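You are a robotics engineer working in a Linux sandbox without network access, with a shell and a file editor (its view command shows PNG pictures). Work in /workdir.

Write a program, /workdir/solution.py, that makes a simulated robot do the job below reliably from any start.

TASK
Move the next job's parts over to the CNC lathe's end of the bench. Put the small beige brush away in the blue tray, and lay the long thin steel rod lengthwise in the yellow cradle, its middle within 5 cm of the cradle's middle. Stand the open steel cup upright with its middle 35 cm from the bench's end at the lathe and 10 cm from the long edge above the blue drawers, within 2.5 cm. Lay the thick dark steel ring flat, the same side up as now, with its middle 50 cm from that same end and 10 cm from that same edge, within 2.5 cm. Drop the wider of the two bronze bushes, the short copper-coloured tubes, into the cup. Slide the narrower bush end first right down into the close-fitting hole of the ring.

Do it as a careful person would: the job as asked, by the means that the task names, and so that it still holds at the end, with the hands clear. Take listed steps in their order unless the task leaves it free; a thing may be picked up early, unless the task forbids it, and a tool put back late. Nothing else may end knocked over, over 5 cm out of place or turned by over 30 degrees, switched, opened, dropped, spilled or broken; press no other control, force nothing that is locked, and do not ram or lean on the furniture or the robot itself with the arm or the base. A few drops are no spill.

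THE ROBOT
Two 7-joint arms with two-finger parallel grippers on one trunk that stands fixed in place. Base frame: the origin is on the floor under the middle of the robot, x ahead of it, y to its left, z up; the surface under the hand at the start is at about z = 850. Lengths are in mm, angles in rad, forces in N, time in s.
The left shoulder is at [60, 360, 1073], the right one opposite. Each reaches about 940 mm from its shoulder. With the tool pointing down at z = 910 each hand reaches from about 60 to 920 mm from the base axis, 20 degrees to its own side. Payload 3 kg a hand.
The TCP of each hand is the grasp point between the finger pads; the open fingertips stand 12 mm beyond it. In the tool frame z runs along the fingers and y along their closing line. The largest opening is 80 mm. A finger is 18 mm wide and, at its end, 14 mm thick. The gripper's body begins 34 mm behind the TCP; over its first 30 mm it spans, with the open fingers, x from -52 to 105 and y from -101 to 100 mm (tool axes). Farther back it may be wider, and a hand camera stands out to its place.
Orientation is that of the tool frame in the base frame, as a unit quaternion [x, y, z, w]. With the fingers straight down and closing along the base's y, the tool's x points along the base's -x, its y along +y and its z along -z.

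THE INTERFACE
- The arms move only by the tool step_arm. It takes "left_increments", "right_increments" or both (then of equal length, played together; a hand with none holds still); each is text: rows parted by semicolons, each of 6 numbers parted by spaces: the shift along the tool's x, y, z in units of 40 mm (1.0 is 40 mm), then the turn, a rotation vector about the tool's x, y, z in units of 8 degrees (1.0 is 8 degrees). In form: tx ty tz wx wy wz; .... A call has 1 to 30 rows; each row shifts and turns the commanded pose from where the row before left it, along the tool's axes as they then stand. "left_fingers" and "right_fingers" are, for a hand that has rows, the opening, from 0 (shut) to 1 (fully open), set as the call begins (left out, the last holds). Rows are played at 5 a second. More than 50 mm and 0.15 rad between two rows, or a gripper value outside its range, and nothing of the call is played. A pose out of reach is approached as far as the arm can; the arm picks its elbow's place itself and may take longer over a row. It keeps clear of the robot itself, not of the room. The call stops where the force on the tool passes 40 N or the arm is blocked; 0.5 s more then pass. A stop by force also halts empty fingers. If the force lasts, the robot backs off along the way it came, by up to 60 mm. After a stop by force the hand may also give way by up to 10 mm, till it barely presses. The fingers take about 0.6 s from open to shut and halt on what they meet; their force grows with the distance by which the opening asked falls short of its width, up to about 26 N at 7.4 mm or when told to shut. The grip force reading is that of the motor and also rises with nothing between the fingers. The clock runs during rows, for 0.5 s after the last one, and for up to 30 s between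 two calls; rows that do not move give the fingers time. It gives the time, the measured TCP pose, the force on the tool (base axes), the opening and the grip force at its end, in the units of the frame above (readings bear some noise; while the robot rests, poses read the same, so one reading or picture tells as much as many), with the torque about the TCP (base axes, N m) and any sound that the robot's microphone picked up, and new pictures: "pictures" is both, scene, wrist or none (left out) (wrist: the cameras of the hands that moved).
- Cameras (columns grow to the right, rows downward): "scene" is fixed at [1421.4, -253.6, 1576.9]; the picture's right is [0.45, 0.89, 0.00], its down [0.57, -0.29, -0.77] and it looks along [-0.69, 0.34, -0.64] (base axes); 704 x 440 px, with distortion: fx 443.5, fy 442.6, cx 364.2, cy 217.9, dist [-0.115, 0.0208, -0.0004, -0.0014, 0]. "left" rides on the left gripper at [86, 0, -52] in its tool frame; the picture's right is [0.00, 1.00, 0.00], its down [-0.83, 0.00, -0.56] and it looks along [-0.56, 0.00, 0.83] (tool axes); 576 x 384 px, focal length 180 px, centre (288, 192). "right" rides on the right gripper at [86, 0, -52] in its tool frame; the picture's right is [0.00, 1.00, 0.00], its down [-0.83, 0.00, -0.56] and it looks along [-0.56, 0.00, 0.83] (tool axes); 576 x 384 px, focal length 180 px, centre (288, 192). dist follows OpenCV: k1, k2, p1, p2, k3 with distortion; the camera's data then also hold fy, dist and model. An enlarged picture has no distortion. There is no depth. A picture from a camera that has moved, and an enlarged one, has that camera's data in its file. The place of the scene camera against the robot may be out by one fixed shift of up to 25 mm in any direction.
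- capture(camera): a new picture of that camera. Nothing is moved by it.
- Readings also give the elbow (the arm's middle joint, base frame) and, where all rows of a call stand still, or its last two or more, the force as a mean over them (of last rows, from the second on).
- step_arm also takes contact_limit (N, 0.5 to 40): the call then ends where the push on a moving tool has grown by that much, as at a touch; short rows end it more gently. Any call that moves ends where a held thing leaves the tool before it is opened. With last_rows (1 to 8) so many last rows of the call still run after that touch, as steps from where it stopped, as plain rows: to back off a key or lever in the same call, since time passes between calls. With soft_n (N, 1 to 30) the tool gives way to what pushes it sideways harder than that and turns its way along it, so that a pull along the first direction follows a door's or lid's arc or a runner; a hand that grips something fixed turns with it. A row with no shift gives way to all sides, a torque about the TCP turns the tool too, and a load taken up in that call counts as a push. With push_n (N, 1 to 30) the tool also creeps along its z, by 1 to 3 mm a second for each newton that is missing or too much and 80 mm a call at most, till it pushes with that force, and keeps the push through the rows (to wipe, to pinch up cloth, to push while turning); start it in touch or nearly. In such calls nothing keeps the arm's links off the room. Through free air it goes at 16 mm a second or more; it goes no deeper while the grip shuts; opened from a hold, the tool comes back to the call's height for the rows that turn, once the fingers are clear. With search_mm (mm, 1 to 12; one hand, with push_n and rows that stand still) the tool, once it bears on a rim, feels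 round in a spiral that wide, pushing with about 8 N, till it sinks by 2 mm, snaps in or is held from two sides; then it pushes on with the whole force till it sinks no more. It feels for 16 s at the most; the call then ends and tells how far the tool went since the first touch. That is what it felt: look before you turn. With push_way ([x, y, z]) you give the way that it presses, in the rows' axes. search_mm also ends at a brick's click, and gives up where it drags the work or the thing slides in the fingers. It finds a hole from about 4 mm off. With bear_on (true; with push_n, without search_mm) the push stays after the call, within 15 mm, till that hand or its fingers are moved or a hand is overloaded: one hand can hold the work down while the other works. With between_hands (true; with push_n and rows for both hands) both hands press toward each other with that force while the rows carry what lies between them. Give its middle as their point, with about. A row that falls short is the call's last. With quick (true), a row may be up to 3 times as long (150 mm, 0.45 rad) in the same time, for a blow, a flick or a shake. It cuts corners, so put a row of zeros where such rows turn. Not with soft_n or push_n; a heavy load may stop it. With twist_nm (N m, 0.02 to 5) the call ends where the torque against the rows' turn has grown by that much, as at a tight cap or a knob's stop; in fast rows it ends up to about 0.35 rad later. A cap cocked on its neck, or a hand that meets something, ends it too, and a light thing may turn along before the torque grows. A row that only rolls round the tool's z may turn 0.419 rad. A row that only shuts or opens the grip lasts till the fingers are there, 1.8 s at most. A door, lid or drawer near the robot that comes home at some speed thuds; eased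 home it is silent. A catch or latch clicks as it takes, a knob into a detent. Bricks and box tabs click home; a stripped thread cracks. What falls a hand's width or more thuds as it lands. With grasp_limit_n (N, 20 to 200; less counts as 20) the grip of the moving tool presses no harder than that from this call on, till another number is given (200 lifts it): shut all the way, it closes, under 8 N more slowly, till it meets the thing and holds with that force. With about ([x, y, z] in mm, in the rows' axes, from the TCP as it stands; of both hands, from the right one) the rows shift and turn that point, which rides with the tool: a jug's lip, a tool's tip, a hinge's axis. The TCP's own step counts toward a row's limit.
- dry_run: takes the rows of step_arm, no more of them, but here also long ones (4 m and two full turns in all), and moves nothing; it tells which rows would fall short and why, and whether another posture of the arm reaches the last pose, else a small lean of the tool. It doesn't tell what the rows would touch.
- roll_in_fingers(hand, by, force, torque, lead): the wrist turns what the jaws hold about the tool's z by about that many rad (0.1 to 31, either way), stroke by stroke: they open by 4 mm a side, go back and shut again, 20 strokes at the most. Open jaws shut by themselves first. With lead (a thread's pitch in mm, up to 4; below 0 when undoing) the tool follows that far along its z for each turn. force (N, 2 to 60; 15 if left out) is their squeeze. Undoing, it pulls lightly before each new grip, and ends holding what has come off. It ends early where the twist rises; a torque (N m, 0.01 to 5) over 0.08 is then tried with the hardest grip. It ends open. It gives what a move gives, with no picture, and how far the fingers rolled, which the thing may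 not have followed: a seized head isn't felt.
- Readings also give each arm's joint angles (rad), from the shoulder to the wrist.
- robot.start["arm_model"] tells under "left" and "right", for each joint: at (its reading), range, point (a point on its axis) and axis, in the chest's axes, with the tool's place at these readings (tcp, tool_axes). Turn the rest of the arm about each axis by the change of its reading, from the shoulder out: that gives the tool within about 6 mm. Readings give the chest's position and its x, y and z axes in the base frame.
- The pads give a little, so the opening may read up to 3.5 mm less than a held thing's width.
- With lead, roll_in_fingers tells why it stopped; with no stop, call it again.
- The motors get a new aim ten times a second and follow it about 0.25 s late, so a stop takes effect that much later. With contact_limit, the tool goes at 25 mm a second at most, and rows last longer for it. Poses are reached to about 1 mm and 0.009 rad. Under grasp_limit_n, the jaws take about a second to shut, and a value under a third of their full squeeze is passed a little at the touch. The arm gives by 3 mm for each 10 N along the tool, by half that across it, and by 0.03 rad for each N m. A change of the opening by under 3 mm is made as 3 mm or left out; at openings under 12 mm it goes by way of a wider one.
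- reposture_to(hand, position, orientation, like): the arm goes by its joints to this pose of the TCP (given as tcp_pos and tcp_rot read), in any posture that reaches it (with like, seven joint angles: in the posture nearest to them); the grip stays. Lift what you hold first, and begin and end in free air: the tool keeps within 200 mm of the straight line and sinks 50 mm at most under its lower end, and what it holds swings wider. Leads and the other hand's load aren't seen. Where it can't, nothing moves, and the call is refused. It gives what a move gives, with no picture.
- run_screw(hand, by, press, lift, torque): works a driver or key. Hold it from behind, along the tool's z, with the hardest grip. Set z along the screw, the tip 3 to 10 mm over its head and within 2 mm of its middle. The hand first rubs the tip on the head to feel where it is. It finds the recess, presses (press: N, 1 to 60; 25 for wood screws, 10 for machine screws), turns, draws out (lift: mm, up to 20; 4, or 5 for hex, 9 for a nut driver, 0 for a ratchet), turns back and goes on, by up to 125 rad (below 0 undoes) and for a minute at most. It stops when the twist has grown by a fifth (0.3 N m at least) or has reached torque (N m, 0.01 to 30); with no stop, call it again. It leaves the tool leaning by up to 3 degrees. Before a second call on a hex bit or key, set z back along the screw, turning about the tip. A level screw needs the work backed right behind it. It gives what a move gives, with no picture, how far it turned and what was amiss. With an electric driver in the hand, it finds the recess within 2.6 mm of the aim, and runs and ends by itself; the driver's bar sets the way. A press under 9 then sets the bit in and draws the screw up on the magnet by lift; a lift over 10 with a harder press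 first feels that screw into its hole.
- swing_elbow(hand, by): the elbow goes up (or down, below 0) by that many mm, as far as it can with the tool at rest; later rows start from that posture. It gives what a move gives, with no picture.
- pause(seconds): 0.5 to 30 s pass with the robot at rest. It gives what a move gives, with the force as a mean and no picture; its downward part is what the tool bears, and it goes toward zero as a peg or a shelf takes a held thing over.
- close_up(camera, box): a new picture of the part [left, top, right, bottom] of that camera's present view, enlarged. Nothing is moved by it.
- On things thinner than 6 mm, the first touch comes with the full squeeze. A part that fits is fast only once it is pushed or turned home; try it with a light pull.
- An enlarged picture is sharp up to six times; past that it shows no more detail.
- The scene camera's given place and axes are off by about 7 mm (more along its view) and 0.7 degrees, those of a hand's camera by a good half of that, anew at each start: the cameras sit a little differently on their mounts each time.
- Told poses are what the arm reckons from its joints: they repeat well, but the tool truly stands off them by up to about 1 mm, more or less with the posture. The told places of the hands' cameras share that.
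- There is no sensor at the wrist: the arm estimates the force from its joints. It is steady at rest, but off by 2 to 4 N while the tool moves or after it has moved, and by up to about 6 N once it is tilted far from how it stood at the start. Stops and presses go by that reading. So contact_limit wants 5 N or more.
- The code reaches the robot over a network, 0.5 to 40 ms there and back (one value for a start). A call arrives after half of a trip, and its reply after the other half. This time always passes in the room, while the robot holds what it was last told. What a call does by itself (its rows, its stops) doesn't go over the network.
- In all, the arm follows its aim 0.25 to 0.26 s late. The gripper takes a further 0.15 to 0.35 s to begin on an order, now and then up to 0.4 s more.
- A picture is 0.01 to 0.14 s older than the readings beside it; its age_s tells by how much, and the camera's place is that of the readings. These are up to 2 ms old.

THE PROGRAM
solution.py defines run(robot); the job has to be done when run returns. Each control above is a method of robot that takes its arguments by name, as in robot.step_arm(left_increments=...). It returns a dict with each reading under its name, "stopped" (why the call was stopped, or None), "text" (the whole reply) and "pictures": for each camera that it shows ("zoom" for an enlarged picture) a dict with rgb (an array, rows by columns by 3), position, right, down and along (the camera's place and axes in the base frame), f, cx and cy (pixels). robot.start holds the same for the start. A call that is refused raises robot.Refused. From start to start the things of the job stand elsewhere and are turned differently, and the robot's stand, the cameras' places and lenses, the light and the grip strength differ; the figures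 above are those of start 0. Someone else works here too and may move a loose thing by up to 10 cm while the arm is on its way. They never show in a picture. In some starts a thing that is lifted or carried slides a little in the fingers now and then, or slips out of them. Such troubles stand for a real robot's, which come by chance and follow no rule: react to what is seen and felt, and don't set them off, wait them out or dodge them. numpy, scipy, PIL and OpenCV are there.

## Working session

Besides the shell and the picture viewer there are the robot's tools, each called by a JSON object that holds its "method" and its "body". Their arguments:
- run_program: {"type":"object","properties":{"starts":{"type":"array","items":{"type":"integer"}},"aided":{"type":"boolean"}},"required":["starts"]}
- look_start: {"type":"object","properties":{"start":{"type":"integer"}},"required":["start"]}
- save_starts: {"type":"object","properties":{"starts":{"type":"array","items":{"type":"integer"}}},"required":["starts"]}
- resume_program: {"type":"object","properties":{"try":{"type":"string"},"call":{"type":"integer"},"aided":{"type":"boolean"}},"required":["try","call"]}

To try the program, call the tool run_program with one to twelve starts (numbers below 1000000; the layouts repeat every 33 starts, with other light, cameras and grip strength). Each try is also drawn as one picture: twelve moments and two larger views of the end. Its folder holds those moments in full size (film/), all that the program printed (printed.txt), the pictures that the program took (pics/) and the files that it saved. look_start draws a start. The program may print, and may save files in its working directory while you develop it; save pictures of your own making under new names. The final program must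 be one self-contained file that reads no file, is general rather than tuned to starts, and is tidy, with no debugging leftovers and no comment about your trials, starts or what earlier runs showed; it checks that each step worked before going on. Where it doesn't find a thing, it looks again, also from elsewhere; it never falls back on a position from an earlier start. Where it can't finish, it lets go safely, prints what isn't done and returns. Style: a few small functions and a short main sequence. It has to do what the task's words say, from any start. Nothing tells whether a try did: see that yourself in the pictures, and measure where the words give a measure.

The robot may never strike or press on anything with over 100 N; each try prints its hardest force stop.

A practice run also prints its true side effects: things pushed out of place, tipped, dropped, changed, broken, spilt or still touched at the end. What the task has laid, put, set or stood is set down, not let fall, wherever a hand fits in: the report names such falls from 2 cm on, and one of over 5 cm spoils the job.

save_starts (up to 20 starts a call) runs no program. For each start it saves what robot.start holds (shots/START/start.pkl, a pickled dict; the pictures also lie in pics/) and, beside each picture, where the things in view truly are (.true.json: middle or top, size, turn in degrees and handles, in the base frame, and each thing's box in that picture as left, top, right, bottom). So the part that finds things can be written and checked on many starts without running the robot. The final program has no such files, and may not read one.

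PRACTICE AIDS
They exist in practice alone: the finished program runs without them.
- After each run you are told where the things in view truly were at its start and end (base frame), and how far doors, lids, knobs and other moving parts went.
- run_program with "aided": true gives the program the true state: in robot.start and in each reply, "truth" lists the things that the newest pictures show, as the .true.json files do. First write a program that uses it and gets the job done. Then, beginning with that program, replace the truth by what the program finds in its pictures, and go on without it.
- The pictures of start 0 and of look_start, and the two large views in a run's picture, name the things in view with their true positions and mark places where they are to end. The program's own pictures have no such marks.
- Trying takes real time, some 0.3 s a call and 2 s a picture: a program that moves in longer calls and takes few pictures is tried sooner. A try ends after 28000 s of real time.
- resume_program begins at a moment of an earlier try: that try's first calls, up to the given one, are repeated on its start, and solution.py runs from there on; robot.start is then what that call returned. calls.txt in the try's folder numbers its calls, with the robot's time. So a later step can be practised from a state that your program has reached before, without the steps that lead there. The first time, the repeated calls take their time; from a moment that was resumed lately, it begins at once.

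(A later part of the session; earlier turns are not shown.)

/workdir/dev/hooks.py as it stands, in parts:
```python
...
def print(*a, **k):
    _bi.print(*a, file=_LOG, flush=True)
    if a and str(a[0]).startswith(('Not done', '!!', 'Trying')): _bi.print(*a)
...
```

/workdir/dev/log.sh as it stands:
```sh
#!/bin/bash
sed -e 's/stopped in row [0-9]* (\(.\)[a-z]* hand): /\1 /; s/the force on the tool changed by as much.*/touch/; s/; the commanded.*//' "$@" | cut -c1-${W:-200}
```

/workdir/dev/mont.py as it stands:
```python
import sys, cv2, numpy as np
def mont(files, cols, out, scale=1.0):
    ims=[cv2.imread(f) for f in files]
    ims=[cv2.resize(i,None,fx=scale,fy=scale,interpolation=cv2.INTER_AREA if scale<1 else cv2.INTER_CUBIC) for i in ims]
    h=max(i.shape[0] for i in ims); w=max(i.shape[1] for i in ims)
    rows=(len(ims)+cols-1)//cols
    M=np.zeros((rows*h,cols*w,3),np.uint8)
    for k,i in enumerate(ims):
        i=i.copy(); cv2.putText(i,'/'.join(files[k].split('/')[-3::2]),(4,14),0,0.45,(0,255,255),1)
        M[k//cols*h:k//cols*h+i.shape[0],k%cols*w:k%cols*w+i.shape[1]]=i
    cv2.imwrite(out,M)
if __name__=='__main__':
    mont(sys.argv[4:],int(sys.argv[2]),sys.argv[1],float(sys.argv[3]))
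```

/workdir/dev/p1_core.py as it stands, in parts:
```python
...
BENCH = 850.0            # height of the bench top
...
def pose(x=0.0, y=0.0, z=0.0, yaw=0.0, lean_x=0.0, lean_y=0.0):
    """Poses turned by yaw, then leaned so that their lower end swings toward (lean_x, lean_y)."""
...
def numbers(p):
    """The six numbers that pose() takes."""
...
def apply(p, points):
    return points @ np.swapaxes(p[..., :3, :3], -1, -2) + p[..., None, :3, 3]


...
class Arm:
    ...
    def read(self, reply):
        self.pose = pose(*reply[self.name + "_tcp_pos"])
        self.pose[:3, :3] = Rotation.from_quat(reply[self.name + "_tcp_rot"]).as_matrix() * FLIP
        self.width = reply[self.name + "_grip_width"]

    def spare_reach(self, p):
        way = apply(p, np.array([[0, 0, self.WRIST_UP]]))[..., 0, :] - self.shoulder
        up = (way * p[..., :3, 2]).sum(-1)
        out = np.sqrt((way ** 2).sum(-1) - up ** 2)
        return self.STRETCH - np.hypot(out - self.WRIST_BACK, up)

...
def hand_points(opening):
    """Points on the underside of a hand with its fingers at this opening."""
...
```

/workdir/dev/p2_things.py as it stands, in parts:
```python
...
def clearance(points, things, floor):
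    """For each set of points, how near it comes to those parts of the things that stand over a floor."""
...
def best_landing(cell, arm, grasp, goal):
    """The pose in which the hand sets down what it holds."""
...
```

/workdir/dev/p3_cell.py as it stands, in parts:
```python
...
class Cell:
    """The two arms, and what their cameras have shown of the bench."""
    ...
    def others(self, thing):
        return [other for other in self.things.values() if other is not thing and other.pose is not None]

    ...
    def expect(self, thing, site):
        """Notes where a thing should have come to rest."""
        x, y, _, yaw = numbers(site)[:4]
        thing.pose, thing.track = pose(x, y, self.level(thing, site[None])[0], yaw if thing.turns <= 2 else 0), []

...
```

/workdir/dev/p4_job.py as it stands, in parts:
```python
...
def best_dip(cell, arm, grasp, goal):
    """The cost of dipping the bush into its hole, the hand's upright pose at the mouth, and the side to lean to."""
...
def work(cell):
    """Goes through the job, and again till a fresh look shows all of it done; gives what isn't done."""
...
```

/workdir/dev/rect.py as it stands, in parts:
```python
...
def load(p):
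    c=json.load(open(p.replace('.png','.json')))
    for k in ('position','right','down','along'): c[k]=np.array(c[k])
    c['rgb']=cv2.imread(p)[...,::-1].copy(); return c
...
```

```bash
cd /workdir; cat > dev/plan_test.py <<'E'
import pickle,json,sys,time,numpy as np
np.set_printoptions(suppress=True, linewidth=200)
exec(''.join(open('dev/'+f).read() for f in ['p1_core.py','p2_things.py','p3_sight.py','p3_cell.py','p4_job.py']))
NAMES = {"cradle": "yellow cradle", "tray": "bush tray", "brush": "small hand brush", "rod": "long drift", "cup": "steel housing",
         "ring": "ring gauge", "wide bush": "large bronze bush", "narrow bush": "small bronze bush"}
class R: pass
def shift(cell, arm, grasp, hand, goal):
    thing=goal.thing; arm.pose=hand
    land=best_landing(cell,arm,grasp,goal); extra=''
    if goal.deliver is slide_in:
        cost,land,side=best_dip(cell,arm,grasp,goal); extra=' dip %.1f'%cost
    cl=[clearance(apply(h[None],hand_points(thing.opening)),cell.others(thing),(h@np.linalg.inv(grasp))[2,3])[0] for h in (hand,land)]
    out.append('%s %s l%d c%d/%d r%d/%d'%(thing.name[:3],arm.name[0],np.degrees(np.linalg.norm(numbers(land)[4:])),*cl,arm.spare_reach(hand),arm.spare_reach(land))+extra)
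    cell.expect(thing,land@np.linalg.inv(grasp))
Cell.find=lambda s,t:0
def setup(s):
    r=R(); r.start=pickle.load(open(f'shots/{s}/start.pkl','rb'))
    T={t['name']:t for c in ['scene','left','right'] for t in json.load(open(f'shots/{s}/pics/000_{c}.true.json'))['things']}
    cell=Cell(r)
    for n,th in cell.things.items():
        t=T[NAMES[n]]; p=t.get('centre') or t['top']; th.pose=pose(p[0],p[1],t.get('foot_top_z',[850])[0],np.radians(t['yaw']) if th.turns<3 else 0)
    p=T['bench front strip']['top']; cell.corner=pose(p[0]-123,p[1]-700,BENCH)
    return cell
if __name__=='__main__':
  for s in map(int,sys.argv[1:]):
    out=[]; t=time.time(); tr=work(setup(s)); print(s,'|'.join(out),tr,'%.0fs'%(time.time()-t))
E
export OMP_NUM_THREADS=1 OPENBLAS_NUM_THREADS=1; (python3 dev/plan_test.py $(seq 0 9) > /tmp/a & python3 dev/plan_test.py $(seq 10 19) > /tmp/b; wait); cat /tmp/a /tmp/b | cut -c1-260
```

```text
0 bru r l12 c22/15 r52/159|bru l l37 c21/12 r223/25|rod l l14 c54/18 r133/91|rod r l9 c22/20 r100/39|cup r l0 c39/37 r41/174|rin l l0 c29/21 r61/78|wid l l15 c60/60 r188/30|nar l l0 c60/27 r179/69 dip 0.0 [] 2s
1 bru r l38 c19/9 r160/34|rod l l0 c60/18 r172/124|rod r l0 c18/25 r51/71|cup r l0 c39/29 r181/241|rin r l0 c25/42 r253/210|wid r l0 c29/60 r43/236|nar l l0 c60/27 r229/47 dip 0.0 [] 1s
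2 bru r l0 c27/37 r59/157|bru l l38 c25/15 r217/35|rod l l14 c18/18 r174/130|rod r l0 c23/25 r160/63|cup r l0 c60/37 r247/233|rin l l0 c29/21 r89/91|wid r l0 c56/60 r34/228|nar l l0 c60/27 r264/79 dip 0.0 [] 3s
3 bru r l12 c22/19 r51/84|bru l l38 c19/5 r296/29|rod l l0 c18/23 r76/169|rod r l9 c23/36 r65/40|cup r l0 c53/37 r142/184|rin l l0 c33/21 r49/50|wid l l0 c29/34 r185/115|wid r l0 c25/60 r94/180|nar l l0 c60/27 r234/40 dip 0.0 [] 3s
4 bru r l0 c27/18 r72/189|bru l l0 c18/14 r193/54|rod l l0 c60/23 r286/297|rod r l0 c23/25 r53/63|cup r l0 c27/37 r187/233|rin l l0 c27/21 r47/91|wid r l0 c28/60 r103/228|nar r l0 c60/29 r92/186 dip 0.0 [] 3s
5 bru r l0 c27/25 r68/113|bru l l22 c34/10 r220/38|rod l l0 c41/23 r121/192|rod r l0 c23/25 r141/71|cup r l0 c53/53 r224/241|rin r l0 c23/42 r84/210|wid l l0 c37/39 r143/130|wid r l0 c23/60 r130/235|nar l l0 c60/27 r198/46 dip 0.0 [] 3s
6 bru l l38 c9/10 r26/97|rod l l0 c60/23 r170/276|rod r l0 c23/25 r91/53|cup r l0 c59/37 r171/222|rin r l0 c21/42 r45/165|wid l l8 c36/60 r167/39|nar l l0 c60/27 r315/110 dip 0.0 [] 2s
7 bru r l22 c32/15 r104/46|bru l l22 c25/10 r61/42|rod r l0 c13/25 r31/63|cup r l0 c40/37 r182/233|rin l l0 c29/21 r89/91|wid r l8 c28/60 r44/258|nar l l0 c46/27 r181/79 dip 0.0 [] 2s
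8 bru r l0 c27/17 r46/68|bru l l22 c19/10 r157/33|rod r l14 c8/20 r40/71|cup r l0 c60/37 r189/233|rin l l0 c38/21 r63/91|wid l l15 c22/60 r237/30|nar l l0 c60/27 r197/79 dip 0.0 [] 2s
9 bru r l0 c27/28 r59/131|bru l l38 c25/15 r245/15|rod l l0 c60/30 r261/220|rod r l0 c30/25 r172/63|cup r l0 c60/37 r235/233|rin r l0 c44/42 r72/189|wid l l15 c24/60 r203/30|nar l l0 c60/27 r237/79 dip 0.0 [] 3s
10 bru r l0 c27/23 r55/84|bru l l22 c23/10 r62/35|rod l l0 c60/26 r125/74|rod r l0 c26/40 r41/65|cup r l0 c22/53 r188/241|rin r l0 c25/42 r133/210|wid r l0 c26/60 r34/235|nar r l0 c60/29 r78/205 dip 0.0 [] 3s
11 bru r l0 c27/24 r59/120|bru l l29 c22/8 r212/35|rod l l0 c60/26 r128/106|rod r l0 c26/40 r74/55|cup r l0 c34/28 r77/233|rin l l0 c28/20 r91/76|wid l l15 c22/60 r214/30|nar r l0 c60/29 r49/186 dip 0.0 [] 3s
12 bru r l0 c27/25 r59/144|bru l l12 c25/11 r239/36|rod l l0 c36/26 r127/203|rod r l0 c26/25 r157/63|cup r l0 c42/37 r200/233|rin r l0 c23/42 r57/189|wid l l15 c60/60 r320/30|nar r l0 c60/29 r98/186 dip 0.0 [] 3s
13 bru r l0 c27/23 r68/44|bru l l29 c32/9 r201/38|rod l l0 c60/30 r239/289|rod r l0 c30/40 r61/65|cup r l0 c27/53 r164/241|rin r l0 c57/42 r238/210|wid r l0 c31/60 r91/236|nar l l0 c60/27 r256/46 dip 0.0 [] 2s
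14 bru r l0 c27/25 r68/192|bru l l21 c27/10 r199/37|rod l l0 c60/23 r271/159|rod r l0 c23/25 r230/71|cup r l15 c35/24 r38/296|rin r l0 c30/42 r227/210|wid r l0 c30/60 r97/236|nar l l0 c60/27 r222/46 dip 0.0 [] 3s
15 bru r l0 c27/23 r68/136|bru l l12 c22/13 r213/41|rod l l0 c18/23 r152/141|rod r l0 c23/40 r120/65|cup r l0 c22/53 r181/241|rin r l0 c27/42 r44/211|wid r l0 c29/60 r67/236|nar l l0 c60/27 r278/47 dip 0.0 [] 3s
16 bru r l0 c27/30 r68/100|bru l l38 c20/5 r216/27|rod r l14 c18/20 r56/75|cup r l0 c60/53 r211/241|rin l l0 c30/21 r74/59|wid l l0 c41/39 r104/130|wid r l0 c23/60 r130/235|nar l l0 c60/27 r213/46 dip 0.0 [] 3s
17 bru r l0 c27/22 r46/91|bru l l12 c30/13 r312/40|rod l l0 c60/26 r270/282|rod r l0 c26/25 r76/63|cup r l0 c60/37 r177/233|rin l l0 c26/20 r59/75|wid r l15 c19/60 r32/286|nar l l0 c60/27 r193/79 dip 0.0 [] 3s
18 bru r l12 c22/21 r51/66|bru l l30 c21/21 r227/37|rod l l14 c18/20 r113/166|rod r l9 c29/20 r73/49|cup r l0 c60/37 r159/184|rin l l15 c17/24 r38/98|wid l l0 c29/29 r202/97|wid r l0 c27/60 r77/180|nar l l0 c60/27 r253/40 dip 0.0 [] 3s
19 bru r l12 c22/14 r64/84|bru l l22 c9/10 r110/38|rod l l0 c60/23 r121/237|rod r l9 c23/20 r49/49|cup r l0 c43/37 r71/184|rin r l0 c59/42 r157/144|wid r l15 c60/60 r34/237|nar l l0 c60/27 r257/40 dip 0.0 [] 3s
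```

{"method": "run_program", "body": {"starts": [68,70,72,73], "aided": true}}

```text
start 68: the program ran to its end; ended at 491 s after 213 calls; force stops 0; side effects: none; picture: runs/009_start68/film.png
truly, at the start (base frame, mm): small hand brush middle [790.0, -200.0, 877.0], turned 0.0 degrees; bush tray top [944.0, 248.0, 854.0], turned 63.0 degrees; long drift middle [611.0, 341.0, 858.0], turned -176.0 degrees; yellow cradle seat top [790.0, -200.0, 877.0], turned -90.0 degrees; steel housing middle [566.0, -122.0, 880.0], turned -139.0 degrees; bench front strip top [645.0, 100.0, 850.0], turned -90.0 degrees; ring gauge middle [700.0, 40.0, 862.0], turned -90.0 degrees; large bronze bush middle [655.0, 133.0, 867.0], turned 90.0 degrees; small bronze bush middle [598.0, 291.0, 867.0], turned -95.0 degrees; ring gauge bore top [700.0, 40.0, 850.0], turned -90.0 degrees; yellow cradle middle [790.0, -200.0, 881.0], turned -90.0 degrees; turret index button middle [600.0, -612.0, 1078.0], slid to -0.0 (shut 0.0, open 4.0); work light switch middle [610.0, -607.0, 1208.0], turned to 30.0 degrees (shut -30.0, open 30.0); chuck button middle [700.0, -612.0, 1078.0], slid to -0.0 (shut 0.0, open 4.0); speed dial middle [750.0, -607.0, 1208.0], turned to 0.0 degrees (shut -50.0, open 50.0); spindle jog button middle [500.0, -612.0, 1078.0], slid to -0.0 (shut 0.0, open 4.0)
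truly, at the end (base frame, mm): small hand brush middle [936.0, 223.0, 871.0], turned 159.0 degrees; bush tray top [944.0, 248.0, 854.0], turned 63.0 degrees; long drift middle [791.0, -192.0, 868.0], turned 90.0 degrees; yellow cradle seat top [790.0, -200.0, 877.0], turned -90.0 degrees; steel housing middle [621.0, -251.0, 880.0], turned -153.0 degrees; bench front strip top [645.0, 100.0, 850.0], turned -90.0 degrees; ring gauge middle [611.0, -102.0, 862.0], turned -95.0 degrees; large bronze bush middle [623.0, -251.0, 875.0], turned 60.0 degrees; small bronze bush middle [611.0, -102.0, 867.0], turned -152.0 degrees; ring gauge bore top [611.0, -102.0, 850.0], turned -95.0 degrees; spindle jog button middle [500.0, -612.0, 1078.0], slid to -0.0 (shut 0.0, open 4.0); lathe emergency stop middle [440.0, -595.0, 1205.0], slid to 0.0 (shut 0.0, open 7.0); lube button middle [400.0, -612.0, 1078.0], slid to -0.0 (shut 0.0, open 4.0); turret index button middle [600.0, -612.0, 1078.0], slid to -0.0 (shut 0.0, open 4.0); work light switch middle [610.0, -607.0, 1208.0], turned to 30.0 degrees (shut -30.0, open 30.0); chuck button middle [700.0, -612.0, 1078.0], slid to -0.0 (shut 0.0, open 4.0)
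truly, parts that move: turret index button slides from 0 (shut) to 4 (open) mm: -0 at the start, -0 to -0 on the way, -0 at the end; work light switch turns from -30 (shut) to 30 (open) degrees: 30 at the start, 30 to 30 on the way, 30 at the end; chuck button slides from 0 (shut) to 4 (open) mm: -0 at the start, -0 to -0 on the way, -0 at the end; speed dial turns from -50 (shut) to 50 (open) degrees: 0 at the start, 0 to 0 on the way, 0 at the end; spindle jog button slides from 0 (shut) to 4 (open) mm: -0 at the start, -0 to -0 on the way, -0 at the end; kitchen scale tare button slides from 0 (shut) to 2 (open) mm: -0 at the start, -0 to -0 on the way, -0 at the end; left bench drawer slides from 0 (shut) to 400 (open) mm: 0 at the start, 0 to 0 on the way, 0 at the end; right bench drawer slides from 0 (shut) to 400 (open) mm: 0 at the start, 0 to 0 on the way, 0 at the end
Trying again, as the brush is not between the fingers.
Trying again, as the narrow bush does not go in.
Trying again, as the narrow bush does not go in.

start 70: the program ran to its end; ended at 439 s after 194 calls; force stops 0; side effects: none; picture: runs/009_start70/film.png
truly, at the start (base frame, mm): small hand brush middle [790.0, -200.0, 877.0], turned 0.0 degrees; bush tray top [811.0, 349.0, 854.0], turned -94.0 degrees; long drift middle [604.0, 326.0, 858.0], turned -31.0 degrees; yellow cradle seat top [790.0, -200.0, 877.0], turned -90.0 degrees; steel housing middle [637.0, -136.0, 880.0], turned 126.0 degrees; bench front strip top [645.0, 100.0, 850.0], turned -90.0 degrees; ring gauge middle [765.0, 52.0, 862.0], turned -100.0 degrees; large bronze bush middle [617.0, 69.0, 867.0], turned -134.0 degrees; small bronze bush middle [573.0, 137.0, 867.0], turned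 46.0 degrees; ring gauge bore top [765.0, 52.0, 850.0], turned -100.0 degrees; work light switch middle [610.0, -607.0, 1208.0], turned to 30.0 degrees (shut -30.0, open 30.0); turret index button middle [600.0, -612.0, 1078.0], slid to -0.0 (shut 0.0, open 4.0); speed dial middle [750.0, -607.0, 1208.0], turned to 0.0 degrees (shut -50.0, open 50.0); chuck button middle [700.0, -612.0, 1078.0], slid to -0.0 (shut 0.0, open 4.0); yellow cradle middle [790.0, -200.0, 881.0], turned -90.0 degrees; cycle stop button middle [800.0, -612.0, 1078.0], slid to -0.0 (shut 0.0, open 4.0)
truly, at the end (base frame, mm): small hand brush middle [810.0, 348.0, 871.0], turned -94.0 degrees; bush tray top [811.0, 349.0, 854.0], turned -94.0 degrees; long drift middle [790.0, -186.0, 868.0], turned 90.0 degrees; yellow cradle seat top [790.0, -200.0, 877.0], turned -90.0 degrees; steel housing middle [620.0, -248.0, 880.0], turned 125.0 degrees; bench front strip top [645.0, 100.0, 850.0], turned -90.0 degrees; ring gauge middle [617.0, -95.0, 862.0], turned -114.0 degrees; large bronze bush middle [622.0, -248.0, 875.0], turned 166.0 degrees; small bronze bush middle [617.0, -95.0, 867.0], turned 30.0 degrees; ring gauge bore top [617.0, -95.0, 850.0], turned -114.0 degrees; spindle jog button middle [500.0, -612.0, 1078.0], slid to -0.0 (shut 0.0, open 4.0); lathe emergency stop middle [440.0, -595.0, 1205.0], slid to 0.0 (shut 0.0, open 7.0); turret index button middle [600.0, -612.0, 1078.0], slid to -0.0 (shut 0.0, open 4.0); work light switch middle [610.0, -607.0, 1208.0], turned to 30.0 degrees (shut -30.0, open 30.0); chuck button middle [700.0, -612.0, 1078.0], slid to -0.0 (shut 0.0, open 4.0); speed dial middle [750.0, -607.0, 1208.0], turned to 0.0 degrees (shut -50.0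, open 50.0)
truly, parts that move: work light switch turns from -30 (shut) to 30 (open) degrees: 30 at the start, 30 to 30 on the way, 30 at the end; turret index button slides from 0 (shut) to 4 (open) mm: -0 at the start, -0 to -0 on the way, -0 at the end; speed dial turns from -50 (shut) to 50 (open) degrees: 0 at the start, 0 to 0 on the way, 0 at the end; chuck button slides from 0 (shut) to 4 (open) mm: -0 at the start, -0 to -0 on the way, -0 at the end; cycle stop button slides from 0 (shut) to 4 (open) mm: -0 at the start, -0 to -0 on the way, -0 at the end; left bench drawer slides from 0 (shut) to 400 (open) mm: 0 at the start, 0 to 0 on the way, 0 at the end; kitchen scale tare button slides from 0 (shut) to 2 (open) mm: -0 at the start, -0 to -0 on the way, -0 at the end; right bench drawer slides from 0 (shut) to 400 (open) mm: 0 at the start, 0 to 0 on the way, 0 at the end
Trying again, as the cradle does not show.
Trying again, as the cradle does not show.

start 72: the program ran to its end; ended at 406 s after 180 calls; force stops 0; side effects: lathe cradle was pushed out of place; picture: runs/009_start72/film.png
truly, at the start (base frame, mm): small hand brush middle [790.0, -150.0, 877.0], turned 0.0 degrees; bush tray top [882.0, 315.0, 854.0], turned -152.0 degrees; long drift middle [673.0, 438.0, 858.0], turned -123.0 degrees; yellow cradle seat top [790.0, -150.0, 877.0], turned -90.0 degrees; steel housing middle [565.0, 25.0, 880.0], turned 133.0 degrees; bench front strip top [645.0, 150.0, 850.0], turned -90.0 degrees; ring gauge middle [681.0, 88.0, 862.0], turned -102.0 degrees; large bronze bush middle [713.0, 216.0, 867.0], turned 95.0 degrees; small bronze bush middle [544.0, 276.0, 867.0], turned 91.0 degrees; ring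 gauge bore top [681.0, 88.0, 850.0], turned -102.0 degrees; yellow cradle middle [790.0, -150.0, 881.0], turned -90.0 degrees
truly, at the end (base frame, mm): small hand brush middle [866.0, 308.0, 871.0], turned -8.0 degrees; bush tray top [882.0, 315.0, 854.0], turned -152.0 degrees; long drift middle [913.0, -186.0, 868.0], turned 56.0 degrees; yellow cradle seat top [903.0, -192.0, 877.0], turned -125.0 degrees; steel housing middle [621.0, -200.0, 880.0], turned 119.0 degrees; bench front strip top [645.0, 150.0, 850.0], turned -90.0 degrees; ring gauge middle [622.0, -44.0, 862.0], turned -117.0 degrees; large bronze bush middle [621.0, -199.0, 875.0], turned 89.0 degrees; small bronze bush middle [622.0, -44.0, 867.0], turned 78.0 degrees; ring gauge bore top [622.0, -44.0, 850.0], turned -117.0 degrees; spindle jog button middle [500.0, -562.0, 1078.0], slid to -0.0 (shut 0.0, open 4.0); lathe emergency stop middle [440.0, -545.0, 1205.0], slid to 0.0 (shut 0.0, open 7.0); lube button middle [400.0, -562.0, 1078.0], slid to -0.0 (shut 0.0, open 4.0); turret index button middle [600.0, -562.0, 1078.0], slid to -0.0 (shut 0.0, open 4.0); chuck button middle [700.0, -562.0, 1078.0], slid to -0.0 (shut 0.0, open 4.0); left bench drawer middle [697.0, 467.0, 734.0], slid to 0.0 (shut 0.0, open 400.0)
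truly, parts that move: spindle jog button slides from 0 (shut) to 4 (open) mm: -0 at the start, -0 to -0 on the way, -0 at the end; lathe emergency stop slides from 0 (shut) to 7 (open) mm: 0 at the start, 0 to 0 on the way, 0 at the end; lube button slides from 0 (shut) to 4 (open) mm: -0 at the start, -0 to -0 on the way, -0 at the end; turret index button slides from 0 (shut) to 4 (open) mm: -0 at the start, -0 to -0 on the way, -0 at the end; chuck button slides from 0 (shut) to 4 (open) mm: -0 at the start, -0 to -0 on the way, -0 at the end; cycle stop button slides from 0 (shut) to 4 (open) mm: -0 at the start, -0 to -0 on the way, -0 at the end; right bench drawer slides from 0 (shut) to 400 (open) mm: 0 at the start, 0 to 0 on the way, 0 at the end; left bench drawer slides from 0 (shut) to 400 (open) mm: 0 at the start, 0 to 0 on the way, 0 at the end
Trying again, as the rod cannot be set down.

start 73: the program ran to its end; ended at 644 s after 269 calls; force stops 0; side effects: none; picture: runs/009_start73/film.png
truly, at the start (base frame, mm): small hand brush middle [790.0, -200.0, 877.0], turned 0.0 degrees; bush tray top [927.0, 325.0, 854.0], turned 16.0 degrees; long drift middle [557.0, 264.0, 858.0], turned 87.0 degrees; yellow cradle seat top [790.0, -200.0, 877.0], turned -90.0 degrees; steel housing middle [580.0, -16.0, 880.0], turned 124.0 degrees; bench front strip top [645.0, 100.0, 850.0], turned -90.0 degrees; ring gauge middle [700.0, 40.0, 862.0], turned -90.0 degrees; large bronze bush middle [638.0, 180.0, 867.0], turned -31.0 degrees; small bronze bush middle [616.0, 75.0, 867.0], turned -146.0 degrees; ring gauge bore top [700.0, 40.0, 850.0], turned -90.0 degrees; lathe emergency stop middle [440.0, -595.0, 1205.0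], slid to 0.0 (shut 0.0, open 7.0); yellow cradle middle [790.0, -200.0, 881.0], turned -90.0 degrees; work light switch middle [610.0, -607.0, 1208.0], turned to 30.0 degrees (shut -30.0, open 30.0)
truly, at the end (base frame, mm): small hand brush middle [931.0, 326.0, 871.0], turned 16.0 degrees; bush tray top [927.0, 325.0, 854.0], turned 16.0 degrees; long drift middle [790.0, -202.0, 868.0], turned 90.0 degrees; yellow cradle seat top [790.0, -200.0, 877.0], turned -90.0 degrees; steel housing middle [622.0, -252.0, 880.0], turned 109.0 degrees; bench front strip top [645.0, 100.0, 850.0], turned -90.0 degrees; ring gauge middle [617.0, -102.0, 862.0], turned -31.0 degrees; large bronze bush middle [623.0, -252.0, 875.0], turned -57.0 degrees; small bronze bush middle [616.0, -102.0, 867.0], turned -157.0 degrees; ring gauge bore top [617.0, -102.0, 850.0], turned -31.0 degrees; spindle jog button middle [500.0, -612.0, 1078.0], slid to -0.0 (shut 0.0, open 4.0); lathe emergency stop middle [440.0, -595.0, 1205.0], slid to 0.0 (shut 0.0, open 7.0); lube button middle [400.0, -612.0, 1078.0], slid to -0.0 (shut 0.0, open 4.0); turret index button middle [600.0, -612.0, 1078.0], slid to -0.0 (shut 0.0, open 4.0); work light switch middle [610.0, -607.0, 1208.0], turned to 30.0 degrees (shut -30.0, open 30.0); chuck button middle [700.0, -612.0, 1078.0], slid to -0.0 (shut 0.0, open 4.0)
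truly, parts that move: lathe emergency stop slides from 0 (shut) to 7 (open) mm: 0 at the start, 0 to 0 on the way, 0 at the end; work light switch turns from -30 (shut) to 30 (open) degrees: 30 at the start, 30 to 30 on the way, 30 at the end; spindle jog button slides from 0 (shut) to 4 (open) mm: -0 at the start, -0 to -0 on the way, -0 at the end; lube button slides from 0 (shut) to 4 (open) mm: -0 at the start, -0 to -0 on the way, -0 at the end; turret index button slides from 0 (shut) to 4 (open) mm: -0 at the start, -0 to -0 on the way, -0 at the end; chuck button slides from 0 (shut) to 4 (open) mm: -0 at the start, -0 to -0 on the way, -0 at the end; kitchen scale tare button slides from 0 (shut) to 2 (open) mm: -0 at the start, -0 to -0 on the way, -0 at the end; right bench drawer slides from 0 (shut) to 400 (open) mm: 0 at the start, 0 to 0 on the way, 0 at the end
Trying again, as the brush is not between the fingers.
Trying again, as the brush was lost on the way.
Trying again, as the cradle does not show.
Trying again, as the cradle does not show.
Trying again, as the cradle does not show.
Trying again, as the cradle does not show.
Trying again, as the cradle does not show.
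Trying again, as the cradle does not show.
Trying again, as the ring was lost on the way.
```

```bash
cd /workdir; W=170 dev/log.sh runs/009_start72/log.txt | head -60; echo; W=170 dev/log.sh runs/009_start68/log.txt | sed -n '8,200p'
```

```text
    [3] look l 
    [5] look l rod 0.57 [-13.2  -3.2   0.    0. ]
    [7] look l 
    [9] look l 
    [12] look r 
    [14] look r 
    [16] look r 
corner [ 522.547 -549.48     0.004] 0.7954048898094962 (522.0, -550.0)
brush right relay [ 790.06 -146.74  888.5    -0.02   -0.     -0.  ] [ 0.   0.  28.5  0.  -0.  -0. ]
    [20] look r BRUS 0.83 [0.6 0.1 0.  0. ]
    [26] look r HELD [0.2 0.2 0.2] tilt 0 w 35.7
      [28] stop [592.5, 160.5, 878.8] [0.4, 1.1, 2.3] 35.7 r touch
      [29] stop [592.4, 160.3, 878.8] [0.3, 1.1, 2.0] 35.7 r touch
   set down gap 0.3
    [33] look r BRUS 0.83 [-0.2  0.3  0.   0. ]
brush left direct [592.09 159.79 878.42   0.53   0.18   0.11] [-0.73  0.   28.42  0.    0.21 -0.  ]
    [36] look l BRUS 0.79 [-1.1 -0.3  0.  -0. ]
    [42] look l TRAY 0.74 [ 1.2 -0.5  0.   3.1] | HELD [ 1.   0.8 -1. ] tilt 0 w 35.4
    [44] look l TRAY 0.72 [-0.1 -1.1  0.  -3.1] | HELD [ 0.8 -0.  -1.1] tilt 0 w 35.4
      [46] stop [864.9, 308.0, 882.9] [-1.9, -0.4, 3.1] 35.4 l touch
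      [47] stop [864.9, 307.9, 882.9] [-2.2, -0.2, 3.6] 35.4 l touch
   set down gap 0.5
    [51] look l BRUS 0.68 [ 1.9 -0.   0.  -0. ]
rod left relay [689.97 468.1  864.     1.01  -0.    -0.  ] [-28.     0.    14.     3.14  -0.    -0.  ]
    [53] look l ROD 0.69 [-0.7 -0.   0.   0. ]
    [60] look l HELD [-1.4  0.1 -1.5] tilt 0 w 17.7
      [62] stop [552.5, 159.8, 865.3] [-0.2, 1.2, -1.2] 17.7 l touch
      [63] stop [552.5, 159.9, 865.3] [0.5, 1.2, -1.2] 17.7 l touch
   set down gap 1.3
    [67] look l ROD 0.62 [-2.8 -0.2  0.  -0. ]
rod right direct [552.2  159.21 864.     0.78  -0.    -0.  ] [-28.   0.  14.   0.  -0.  -0.]
    [70] look r ROD 0.57 [-6.1 -0.   0.  -0. ]
    [76] look r CRAD 0.52 [-13.4  -0.2   0.   -0. ] | HELD [ 62.    0.9 -33. ] tilt 18 w 17.7 | wide None [93.5 36.9  0. ]
    [78] look r CRAD 0.56 [-13.3   0.1   0.    0. ] | HELD [ 62.2   1.7 -32.9] tilt 21 w 18.0 | wide None [93.5 36.9  0. ]
Trying again, as the rod cannot be set down.
    [80] look r HELD [ 61.8  -0.8 -33.3] tilt 18 w 17.7 | wide None [93.5 36.9  0. ]
      [82] stop [713.7, -19.7, 873.3] [2.2, 0.9, 0.1] 15.4 r touch
      [83] stop [713.8, -19.6, 873.3] [2.0, 0.4, -1.0] 15.4 r touch
   set down gap 9.3
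    [87] look r ROD 0.6 [ 1.  -0.4  4.  -0. ] tilt 60 | wide None [93.5 36.9  0. ]
rod right direct [764.5   24.09 865.82   0.78   0.17   0.17] [-28.85   0.    15.82   0.     0.24  -0.  ]
    [89] look r ROD 0.63 [-4.  -0.4  4.  -0. ] tilt 60
    [95] look r CRAD 0.48 [-7.   0.2  0.   0. ] | HELD [ 3.5 -0.1 -1.1] tilt 43 w 17.7
      [97] stop [893.2, -211.5, 879.8] [-0.7, 2.1, -1.7] 17.7 r touch
      [98] stop [893.2, -211.5, 879.8] [0.7, 2.4, -1.3] 17.7 r touch
   set down gap 4.3
    [102] look r ROD 0.56 [-9.2 -0.5  4.  -0. ] tilt 60
cup right direct [565.24  25.44 890.5    0.52  -0.    -0.  ] [ 0.   0.  40.5  0.  -0.  -0. ]
    [104] look r CUP 0.59 [ 0.1 -0.4  0. ]
    [110] look r HELD [-0.6  0.  -0.2] tilt 0 w 67.9
      [112] stop [621.1, -199.2, 890.7] [1.4, 0.7, -8.7] 67.9 r touch
      [113] stop [621.2, -199.3, 890.7] [1.5, 0.9, -8.4] 67.9 r touch
   set down gap 0.2
    [117] look r rod 0.55 [-26.1   0.    4.   -0.1] tilt 60 | CUP 0.56 [ 0.4 -0.7  0. ]
ring right direct [662.4  106.96 869.5    0.79  -0.    -0.  ] [ 0.  26.6 19.5  0.  -0.  -0. ]
    [119] look r rod None [-26.1   0.    4.   -0.1] tilt 60 | RING 0.65 [-1. -0.  0.]
    [125] look r rod 0.43 [-36.1   1.1   4.   -0.1] tilt 60 | HELD [ 0.1 -0.6  0.2] tilt 0 w 26.4
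      [127] stop [607.7, -25.9, 869.1] [0.6, 2.9, -4.2] 26.4 r touch
      [128] stop [607.8, -25.7, 869.1] [1.1, 3.2, -4.5] 26.4 r touch
   set down gap -0.4

corner [ 520.642 -601.052    0.001] 0.7864904606796469 (522.0, -600.0)
brush right relay [ 789.95 -199.44  888.5    -0.03   -0.     -0.  ] [ 0.   0.  28.5  0.  -0.  -0. ]
    [20] look r BRUS 0.84 [-0.1 -1.4  0.   0. ]
    [26] look r HELD [-0.4 -0.2 -0.2] tilt 0 w 35.5
      [28] stop [571.1, 59.7, 878.9] [-0.5, -0.9, 1.9] 35.5 r touch
      [29] stop [570.9, 59.8, 878.8] [-0.1, -0.6, 1.4] 35.5 r touch
   set down gap 0.3
    [33] look r BRUS 0.84 [ 0.1 -1.5  0.   0. ]
brush left direct [557.72  51.07 877.76   0.53   0.57   0.34] [-15.15   0.    27.76   0.     0.66  -0.  ]
    [36] look l BRUS 0.62 [-0.9 -0.7  0.   0. ]
Trying again, as the brush is not between the fingers.
    [43] look l BRUS 0.61 [-1.9  0.2  0.  -0. ]
brush left direct [606.31  -1.76 878.25  -2.65  -0.34  -0.18] [-27.31   0.    28.25   0.     0.38  -0.  ]
    [46] look l BRUS 0.77 [-0.7 -0.9  0.  -0. ]
    [52] look l TRAY 0.7 [-0.6 -3.4  0.  -3.1] | HELD [-0.1  1.6  0.2] tilt 0 w 35.5
   set down gap -0.4
    [58] look l BRUS 0.68 [-4.4  0.7  0.  -3.1]
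rod left relay [632.71 339.54 865.82   0.02  -0.24  -0.  ] [-28.85   0.    15.82   3.14   0.24  -0.  ]
    [61] look l ROD 0.65 [ 1.4  0.8  0.  -0. ]
    [67] look l HELD [ 1.2  1.3 -1.1] tilt 0 w 17.5
      [69] stop [585.0, 14.7, 866.6] [-0.1, -1.2, -2.3] 17.5 l touch
      [70] stop [585.0, 14.7, 866.6] [-1.3, -0.7, 0.7] 17.5 l touch
   set down gap 0.8
    [74] look l ROD 0.63 [-2.6 -0.7  0.  -0. ]
rod right direct [587.74  12.8  864.     2.09  -0.    -0.  ] [-28.   0.  14.   0.  -0.  -0.]
    [77] look r ROD 0.64 [-0.9 -0.9  0.  -0. ]
    [83] look r CRAD 0.48 [-0.5  0.6  0.   3.1] | HELD [ 0.9 -0.2  0.3] tilt 0 w 17.5
      [85] stop [790.4, -220.9, 873.9] [-1.1, 0.6, -1.6] 17.5 r touch
      [86] stop [790.5, -220.8, 873.9] [-1.3, -0.3, -2.3] 17.5 r touch
   set down gap -0.1
    [90] look r ROD 0.61 [-16.3  -0.2   0.   -0. ]
cup right direct [ 565.24 -122.09  890.5     0.52   -0.     -0.  ] [ 0.   0.  40.5  0.  -0.  -0. ]
    [92] look r CUP 0.59 [0.7 1.1 0. ]
    [98] look r HELD [0.4 0.3 0.4] tilt 1 w 68.6
      [100] stop [620.0, -250.8, 889.9] [-0.1, 0.1, -9.3] 68.6 r touch
      [101] stop [620.3, -250.7, 889.9] [-1.3, 0.2, -8.8] 68.6 r touch
   set down gap -0.6
    [105] look r rod 0.52 [-34.4  -0.8   0.   -0.1] | CUP 0.59 [-0.1  1.   0. ]
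ring left direct [687.66  16.94 869.5   -0.52  -0.    -0.  ] [  0.  -26.6  19.5   0.   -0.   -0. ]
    [108] look l rod None [-34.4  -0.8   0.   -0.1] | RING 0.66 [0.7 0.8 0. ]
    [114] look l rod None [-34.4  -0.8   0.   -0.1] | HELD [ 0.1  0.9 -0.3] tilt 0 w 26.2
      [116] stop [607.2, -124.2, 869.8] [0.6, 0.8, -5.5] 26.2 l touch
      [117] stop [607.2, -124.2, 869.8] [1.0, 0.4, -5.1] 26.2 l touch
   set down gap 0.3
    [121] look l rod None [-34.4  -0.8   0.   -0.1] | RING 0.69 [0.8 0.6 0. ]
wide bush right direct [655.87 132.04 880.5    0.79  -0.    -0.  ] [ 0.   0.  30.5  0.  -0.  -0. ]
    [124] look r rod None [-34.4  -0.8   0.   -0.1] | WIDE 0.76 [-2.2  0.2  0. ]
    [130] look r rod None [-34.4  -0.8   0.   -0.1] | CUP 0.51 [-0.3  0.9  0. ] | HELD [1.2 0.3 0.6] tilt 0 w 39.3
    [135] look r rod None [-34.4  -0.8   0.   -0.1] | WIDE 0.74 [-1.2 -0.6  0. ]
narrow bush left direct [598.39 289.5  880.     0.    -0.    -0.  ] [ 0.  0. 30.  0. -0. -0.]
    [138] look l rod None [-34.4  -0.8   0.   -0.1] | NARR 0.84 [0.7 0.9 0. ]
    [144] look l rod None [-34.4  -0.8   0.   -0.1] | RING 0.7 [0.5 0.2 0. ] | HELD [-0.1  1.5 -0.4] tilt 0 w 31.5
      [146] stop [616.2, -105.6, 903.3] [0.7, -0.3, 1.6] 31.5 l touch
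      [149] stop [620.5, -102.0, 898.0] [2.1, 1.1, 0.4] 31.5 l touch
   slide touch 5.4 gap 8.0 side -1
Trying again, as the narrow bush does not go in.
    [152] look l rod None [-34.4  -0.8   0.   -0.1] | HELD [-1.3  1.6  0.3] tilt 4 w 31.4
      [154] stop [650.7, 20.1, 880.4] [1.3, -0.8, 1.0] 31.5 l touch
      [155] stop [651.1, 20.0, 880.7] [1.0, -0.9, 1.3] 31.4 l touch
   set down gap 0.7
    [159] look l rod None [-34.4  -0.8   0.   -0.1] | NARR 0.81 [0.8 0.6 0. ]
narrow bush left direct [649.98  21.97 880.    -0.52  -0.    -0.  ] [ 0.  0. 30.  0. -0. -0.]
    [161] look l rod None [-34.4  -0.8   0.   -0.1] | NARR 0.82 [0.7 0.4 0. ]
    [167] look l rod None [-34.4  -0.8   0.   -0.1] | RING 0.71 [ 0.5 -0.6  0. ] | HELD [-1.3  2.   0.2] tilt 0 w 31.4
      [169] stop [613.0, -105.7, 903.2] [0.7, 0.3, 1.5] 31.4 l touch
      [172] stop [615.7, -103.2, 900.2] [-0.5, -0.9, 2.1] 30.8 l touch
   slide touch 5.4 gap 10.2 side -1
Trying again, as the narrow bush does not go in.
    [175] look l rod None [-34.4  -0.8   0.   -0.1] | HELD [-1.2  1.3  0.3] tilt 4 w 30.4
      [177] stop [650.8, 20.5, 881.0] [0.0, -0.1, 1.1] 30.2 l touch
      [178] stop [650.4, 20.5, 881.1] [0.9, -0.1, 0.6] 30.2 l touch
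   set down gap 1.1
    [182] look l rod None [-34.4  -0.8   0.   -0.1] | NARR 0.82 [0.5 0.  0. ]
narrow bush left direct [649.69  21.65 880.    -0.52  -0.    -0.  ] [ 0.  0. 30.  0. -0. -0.]
    [184] look l rod None [-34.4  -0.8   0.   -0.1] | NARR 0.81 [ 0.3 -0.   0. ]
    [190] look l rod None [-34.4  -0.8   0.   -0.1] | RING 0.7 [ 1.  -0.4  0. ] | HELD [-0.1  1.4 -0.1] tilt 0 w 30.4
      [192] stop [607.5, -106.0, 903.7] [0.0, 0.3, 0.4] 30.2 l touch
      [193] stop [607.3, -106.1, 903.6] [-1.3, -0.1, 0.8] 30.2 l touch
   slide touch 4.9 gap 0.4 side -1
      [199] stop [610.3, -103.1, 897.4] [0.4, -0.2, 0.4] 6.7 l touch
      [200] stop [610.6, -103.4, 897.5] [0.9, -0.1, 0.8] 6.7 l touch
   press 0.5
    [203] look l crad 0.63 [-62.8  66.9   0.   -1.6] | rod None [-34.4  -0.8   0.   -0.1] | NARR 0.83 [ 1.1 -0.7  1. ]
    [205] look l crad None [-62.8  66.9   0.   -1.6] | rod None [-34.4  -0.8   0.   -0.1]
    [208] look r rod 0.52 [-14.   -0.5   0.   -0. ]
    [210] look r rod 0.5 [-36.    0.4   0.   -0.1]
END {'brush': ([936.0, 223.0, 871.0], 159.0, 0), 'tray': ([944.0, 248.0, 854.0], 63.0, None), 'rod': ([791.0, -192.0, 868.0], 90.0, 0), 'cup': ([621.0, -251.0, 880.0], -1
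real 681 cpu 62
```

```bash
cd /workdir; W=150 dev/log.sh runs/009_start73/log.txt | grep -v stop | sed -n '9,40p'; ls runs/009_start72/pics | grep png | sed -n 18,26p | tr '\n' ' '; python3 dev/mont.py dev/m1.png 3 0.9 $(ls runs/009_start72/pics/*.png | sed -n 19,24p) $(ls runs/009_start73/pics/*.png | sed -n 24,26p)
```

```text
brush right relay [ 814.4  -202.09  888.42   -0.07    0.21   -0.01] [25.27  0.   28.42  0.    0.21 -0.  ]
    [20] look r BRUS 0.84 [-1.3 -0.9  0.   3.1]
Trying again, as the brush is not between the fingers.
    [27] look r BRUS 0.75 [-1.   0.5  0.   0. ]
brush left direct [ 762.79 -115.49  887.76   -0.35    0.62   -0.23] [-28.15   0.    27.76   0.     0.66  -0.  ]
    [30] look l BRUS 0.82 [-0.9  1.7  0.   0. ]
Trying again, as the brush was lost on the way.
    [37] look l BRUS 0.82 [-1.   1.5  0.  -0. ]
brush left direct [ 772.31 -121.04  888.03   -0.29    0.5    -0.15] [-14.75   0.    28.03   0.     0.52  -0.  ]
    [39] look l BRUS 0.81 [-0.9  0.8  0.  -0. ]
    [45] look l TRAY 0.64 [ 2.3 -0.1  0.   3.1] | HELD [ 1.   0.2 -0.6] tilt 1 w 35.7
   set down gap -0.2
    [52] look l BRUS 0.76 [ 2.8  0.5  0.  -0. ]
rod right direct [556.58 235.93 864.     1.51  -0.    -0.  ] [-28.   0.  14.   0.  -0.  -0.]
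    [56] look r tray 0.63 [14.4  4.8  0.  -3.1] | brus 0.51 [20.4  1.7  0.  -0. ] | ROD 0.69 [ 0.1 -0.5  0.  -0. ]
    [63] look r CRAD None [-1.4 -0.6  0.   3.1] | tray None [14.4  4.8  0.  -3.1] | brus None [20.4  1.7  0.  -0. ] | HELD [-0.1  0.  -1.5] tilt 0 w 1
Trying again, as the cradle does not show.
    [65] look r tray 0.58 [18.2  2.5  0.   3.1] | brus None [20.4  1.7  0.  -0. ] | HELD [ 0.2 -0.  -1.3] tilt 0 w 17.5
   set down gap 1.0
    [72] look r tray 0.61 [16.   2.1  0.  -3.1] | brus 0.51 [18.   5.1  0.   0. ] | ROD 0.69 [ 0.8  0.4  0.  -0. ]
    [74] look r tray None [16.   2.1  0.  -3.1] | brus None [18.   5.1  0.   0. ]
rod right direct [561.38 172.99 865.82   1.31   0.06   0.24] [-28.85   0.    15.82   0.     0.24  -0.  ]
    [76] look r tray 0.6 [17.   3.2  0.   3.1] | brus 0.54 [21.8 10.   0.   0. ] | ROD 0.7 [10.8  0.7  0.   0. ]
    [82] look r CRAD None [2.2 0.2 0.  3.1] | tray None [17.   3.2  0.   3.1] | brus None [21.8 10.   0.   0. ] | HELD [-11.4   0.2   2.9] tilt 0 w 17
Trying again, as the cradle does not show.
    [84] look r tray 0.58 [19.6  4.5  0.  -3.1] | brus 0.46 [30.1  7.8  0.  -0. ] | HELD [-11.7  -0.9   1.3] tilt 1 w 17.5
   set down gap 2.1
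    [91] look r tray 0.63 [15.7  3.6  0.  -3.1] | brus 0.51 [17.8  6.9  0.   0. ] | ROD 0.71 [11.5  0.8  0.  -0. ]
    [93] look r tray None [15.7  3.6  0.  -3.1] | brus None [17.8  6.9  0.   0. ]
rod right direct [561.56 171.53 865.82   1.3    0.06   0.24] [-28.85   0.    15.82   0.     0.24  -0.  ]
    [95] look r tray 0.62 [16.7  3.5  0.   3.1] | brus 0.52 [27.1 10.9  0.   0.1] | ROD 0.71 [10.5  0.8  0.  -0. ]
    [101] look r CRAD None [ 2.5 -0.   0.   3.1] | tray None [16.7  3.5  0.   3.1] | brus None [27.1 10.9  0.   0.1] | HELD [-10.2   0.2   1.3] tilt 1
067_left.png 069_left.png 079_left.png 087_left.png 091_right.png 099_right.png 101_right.png 103_right.png 111_right.png 
```

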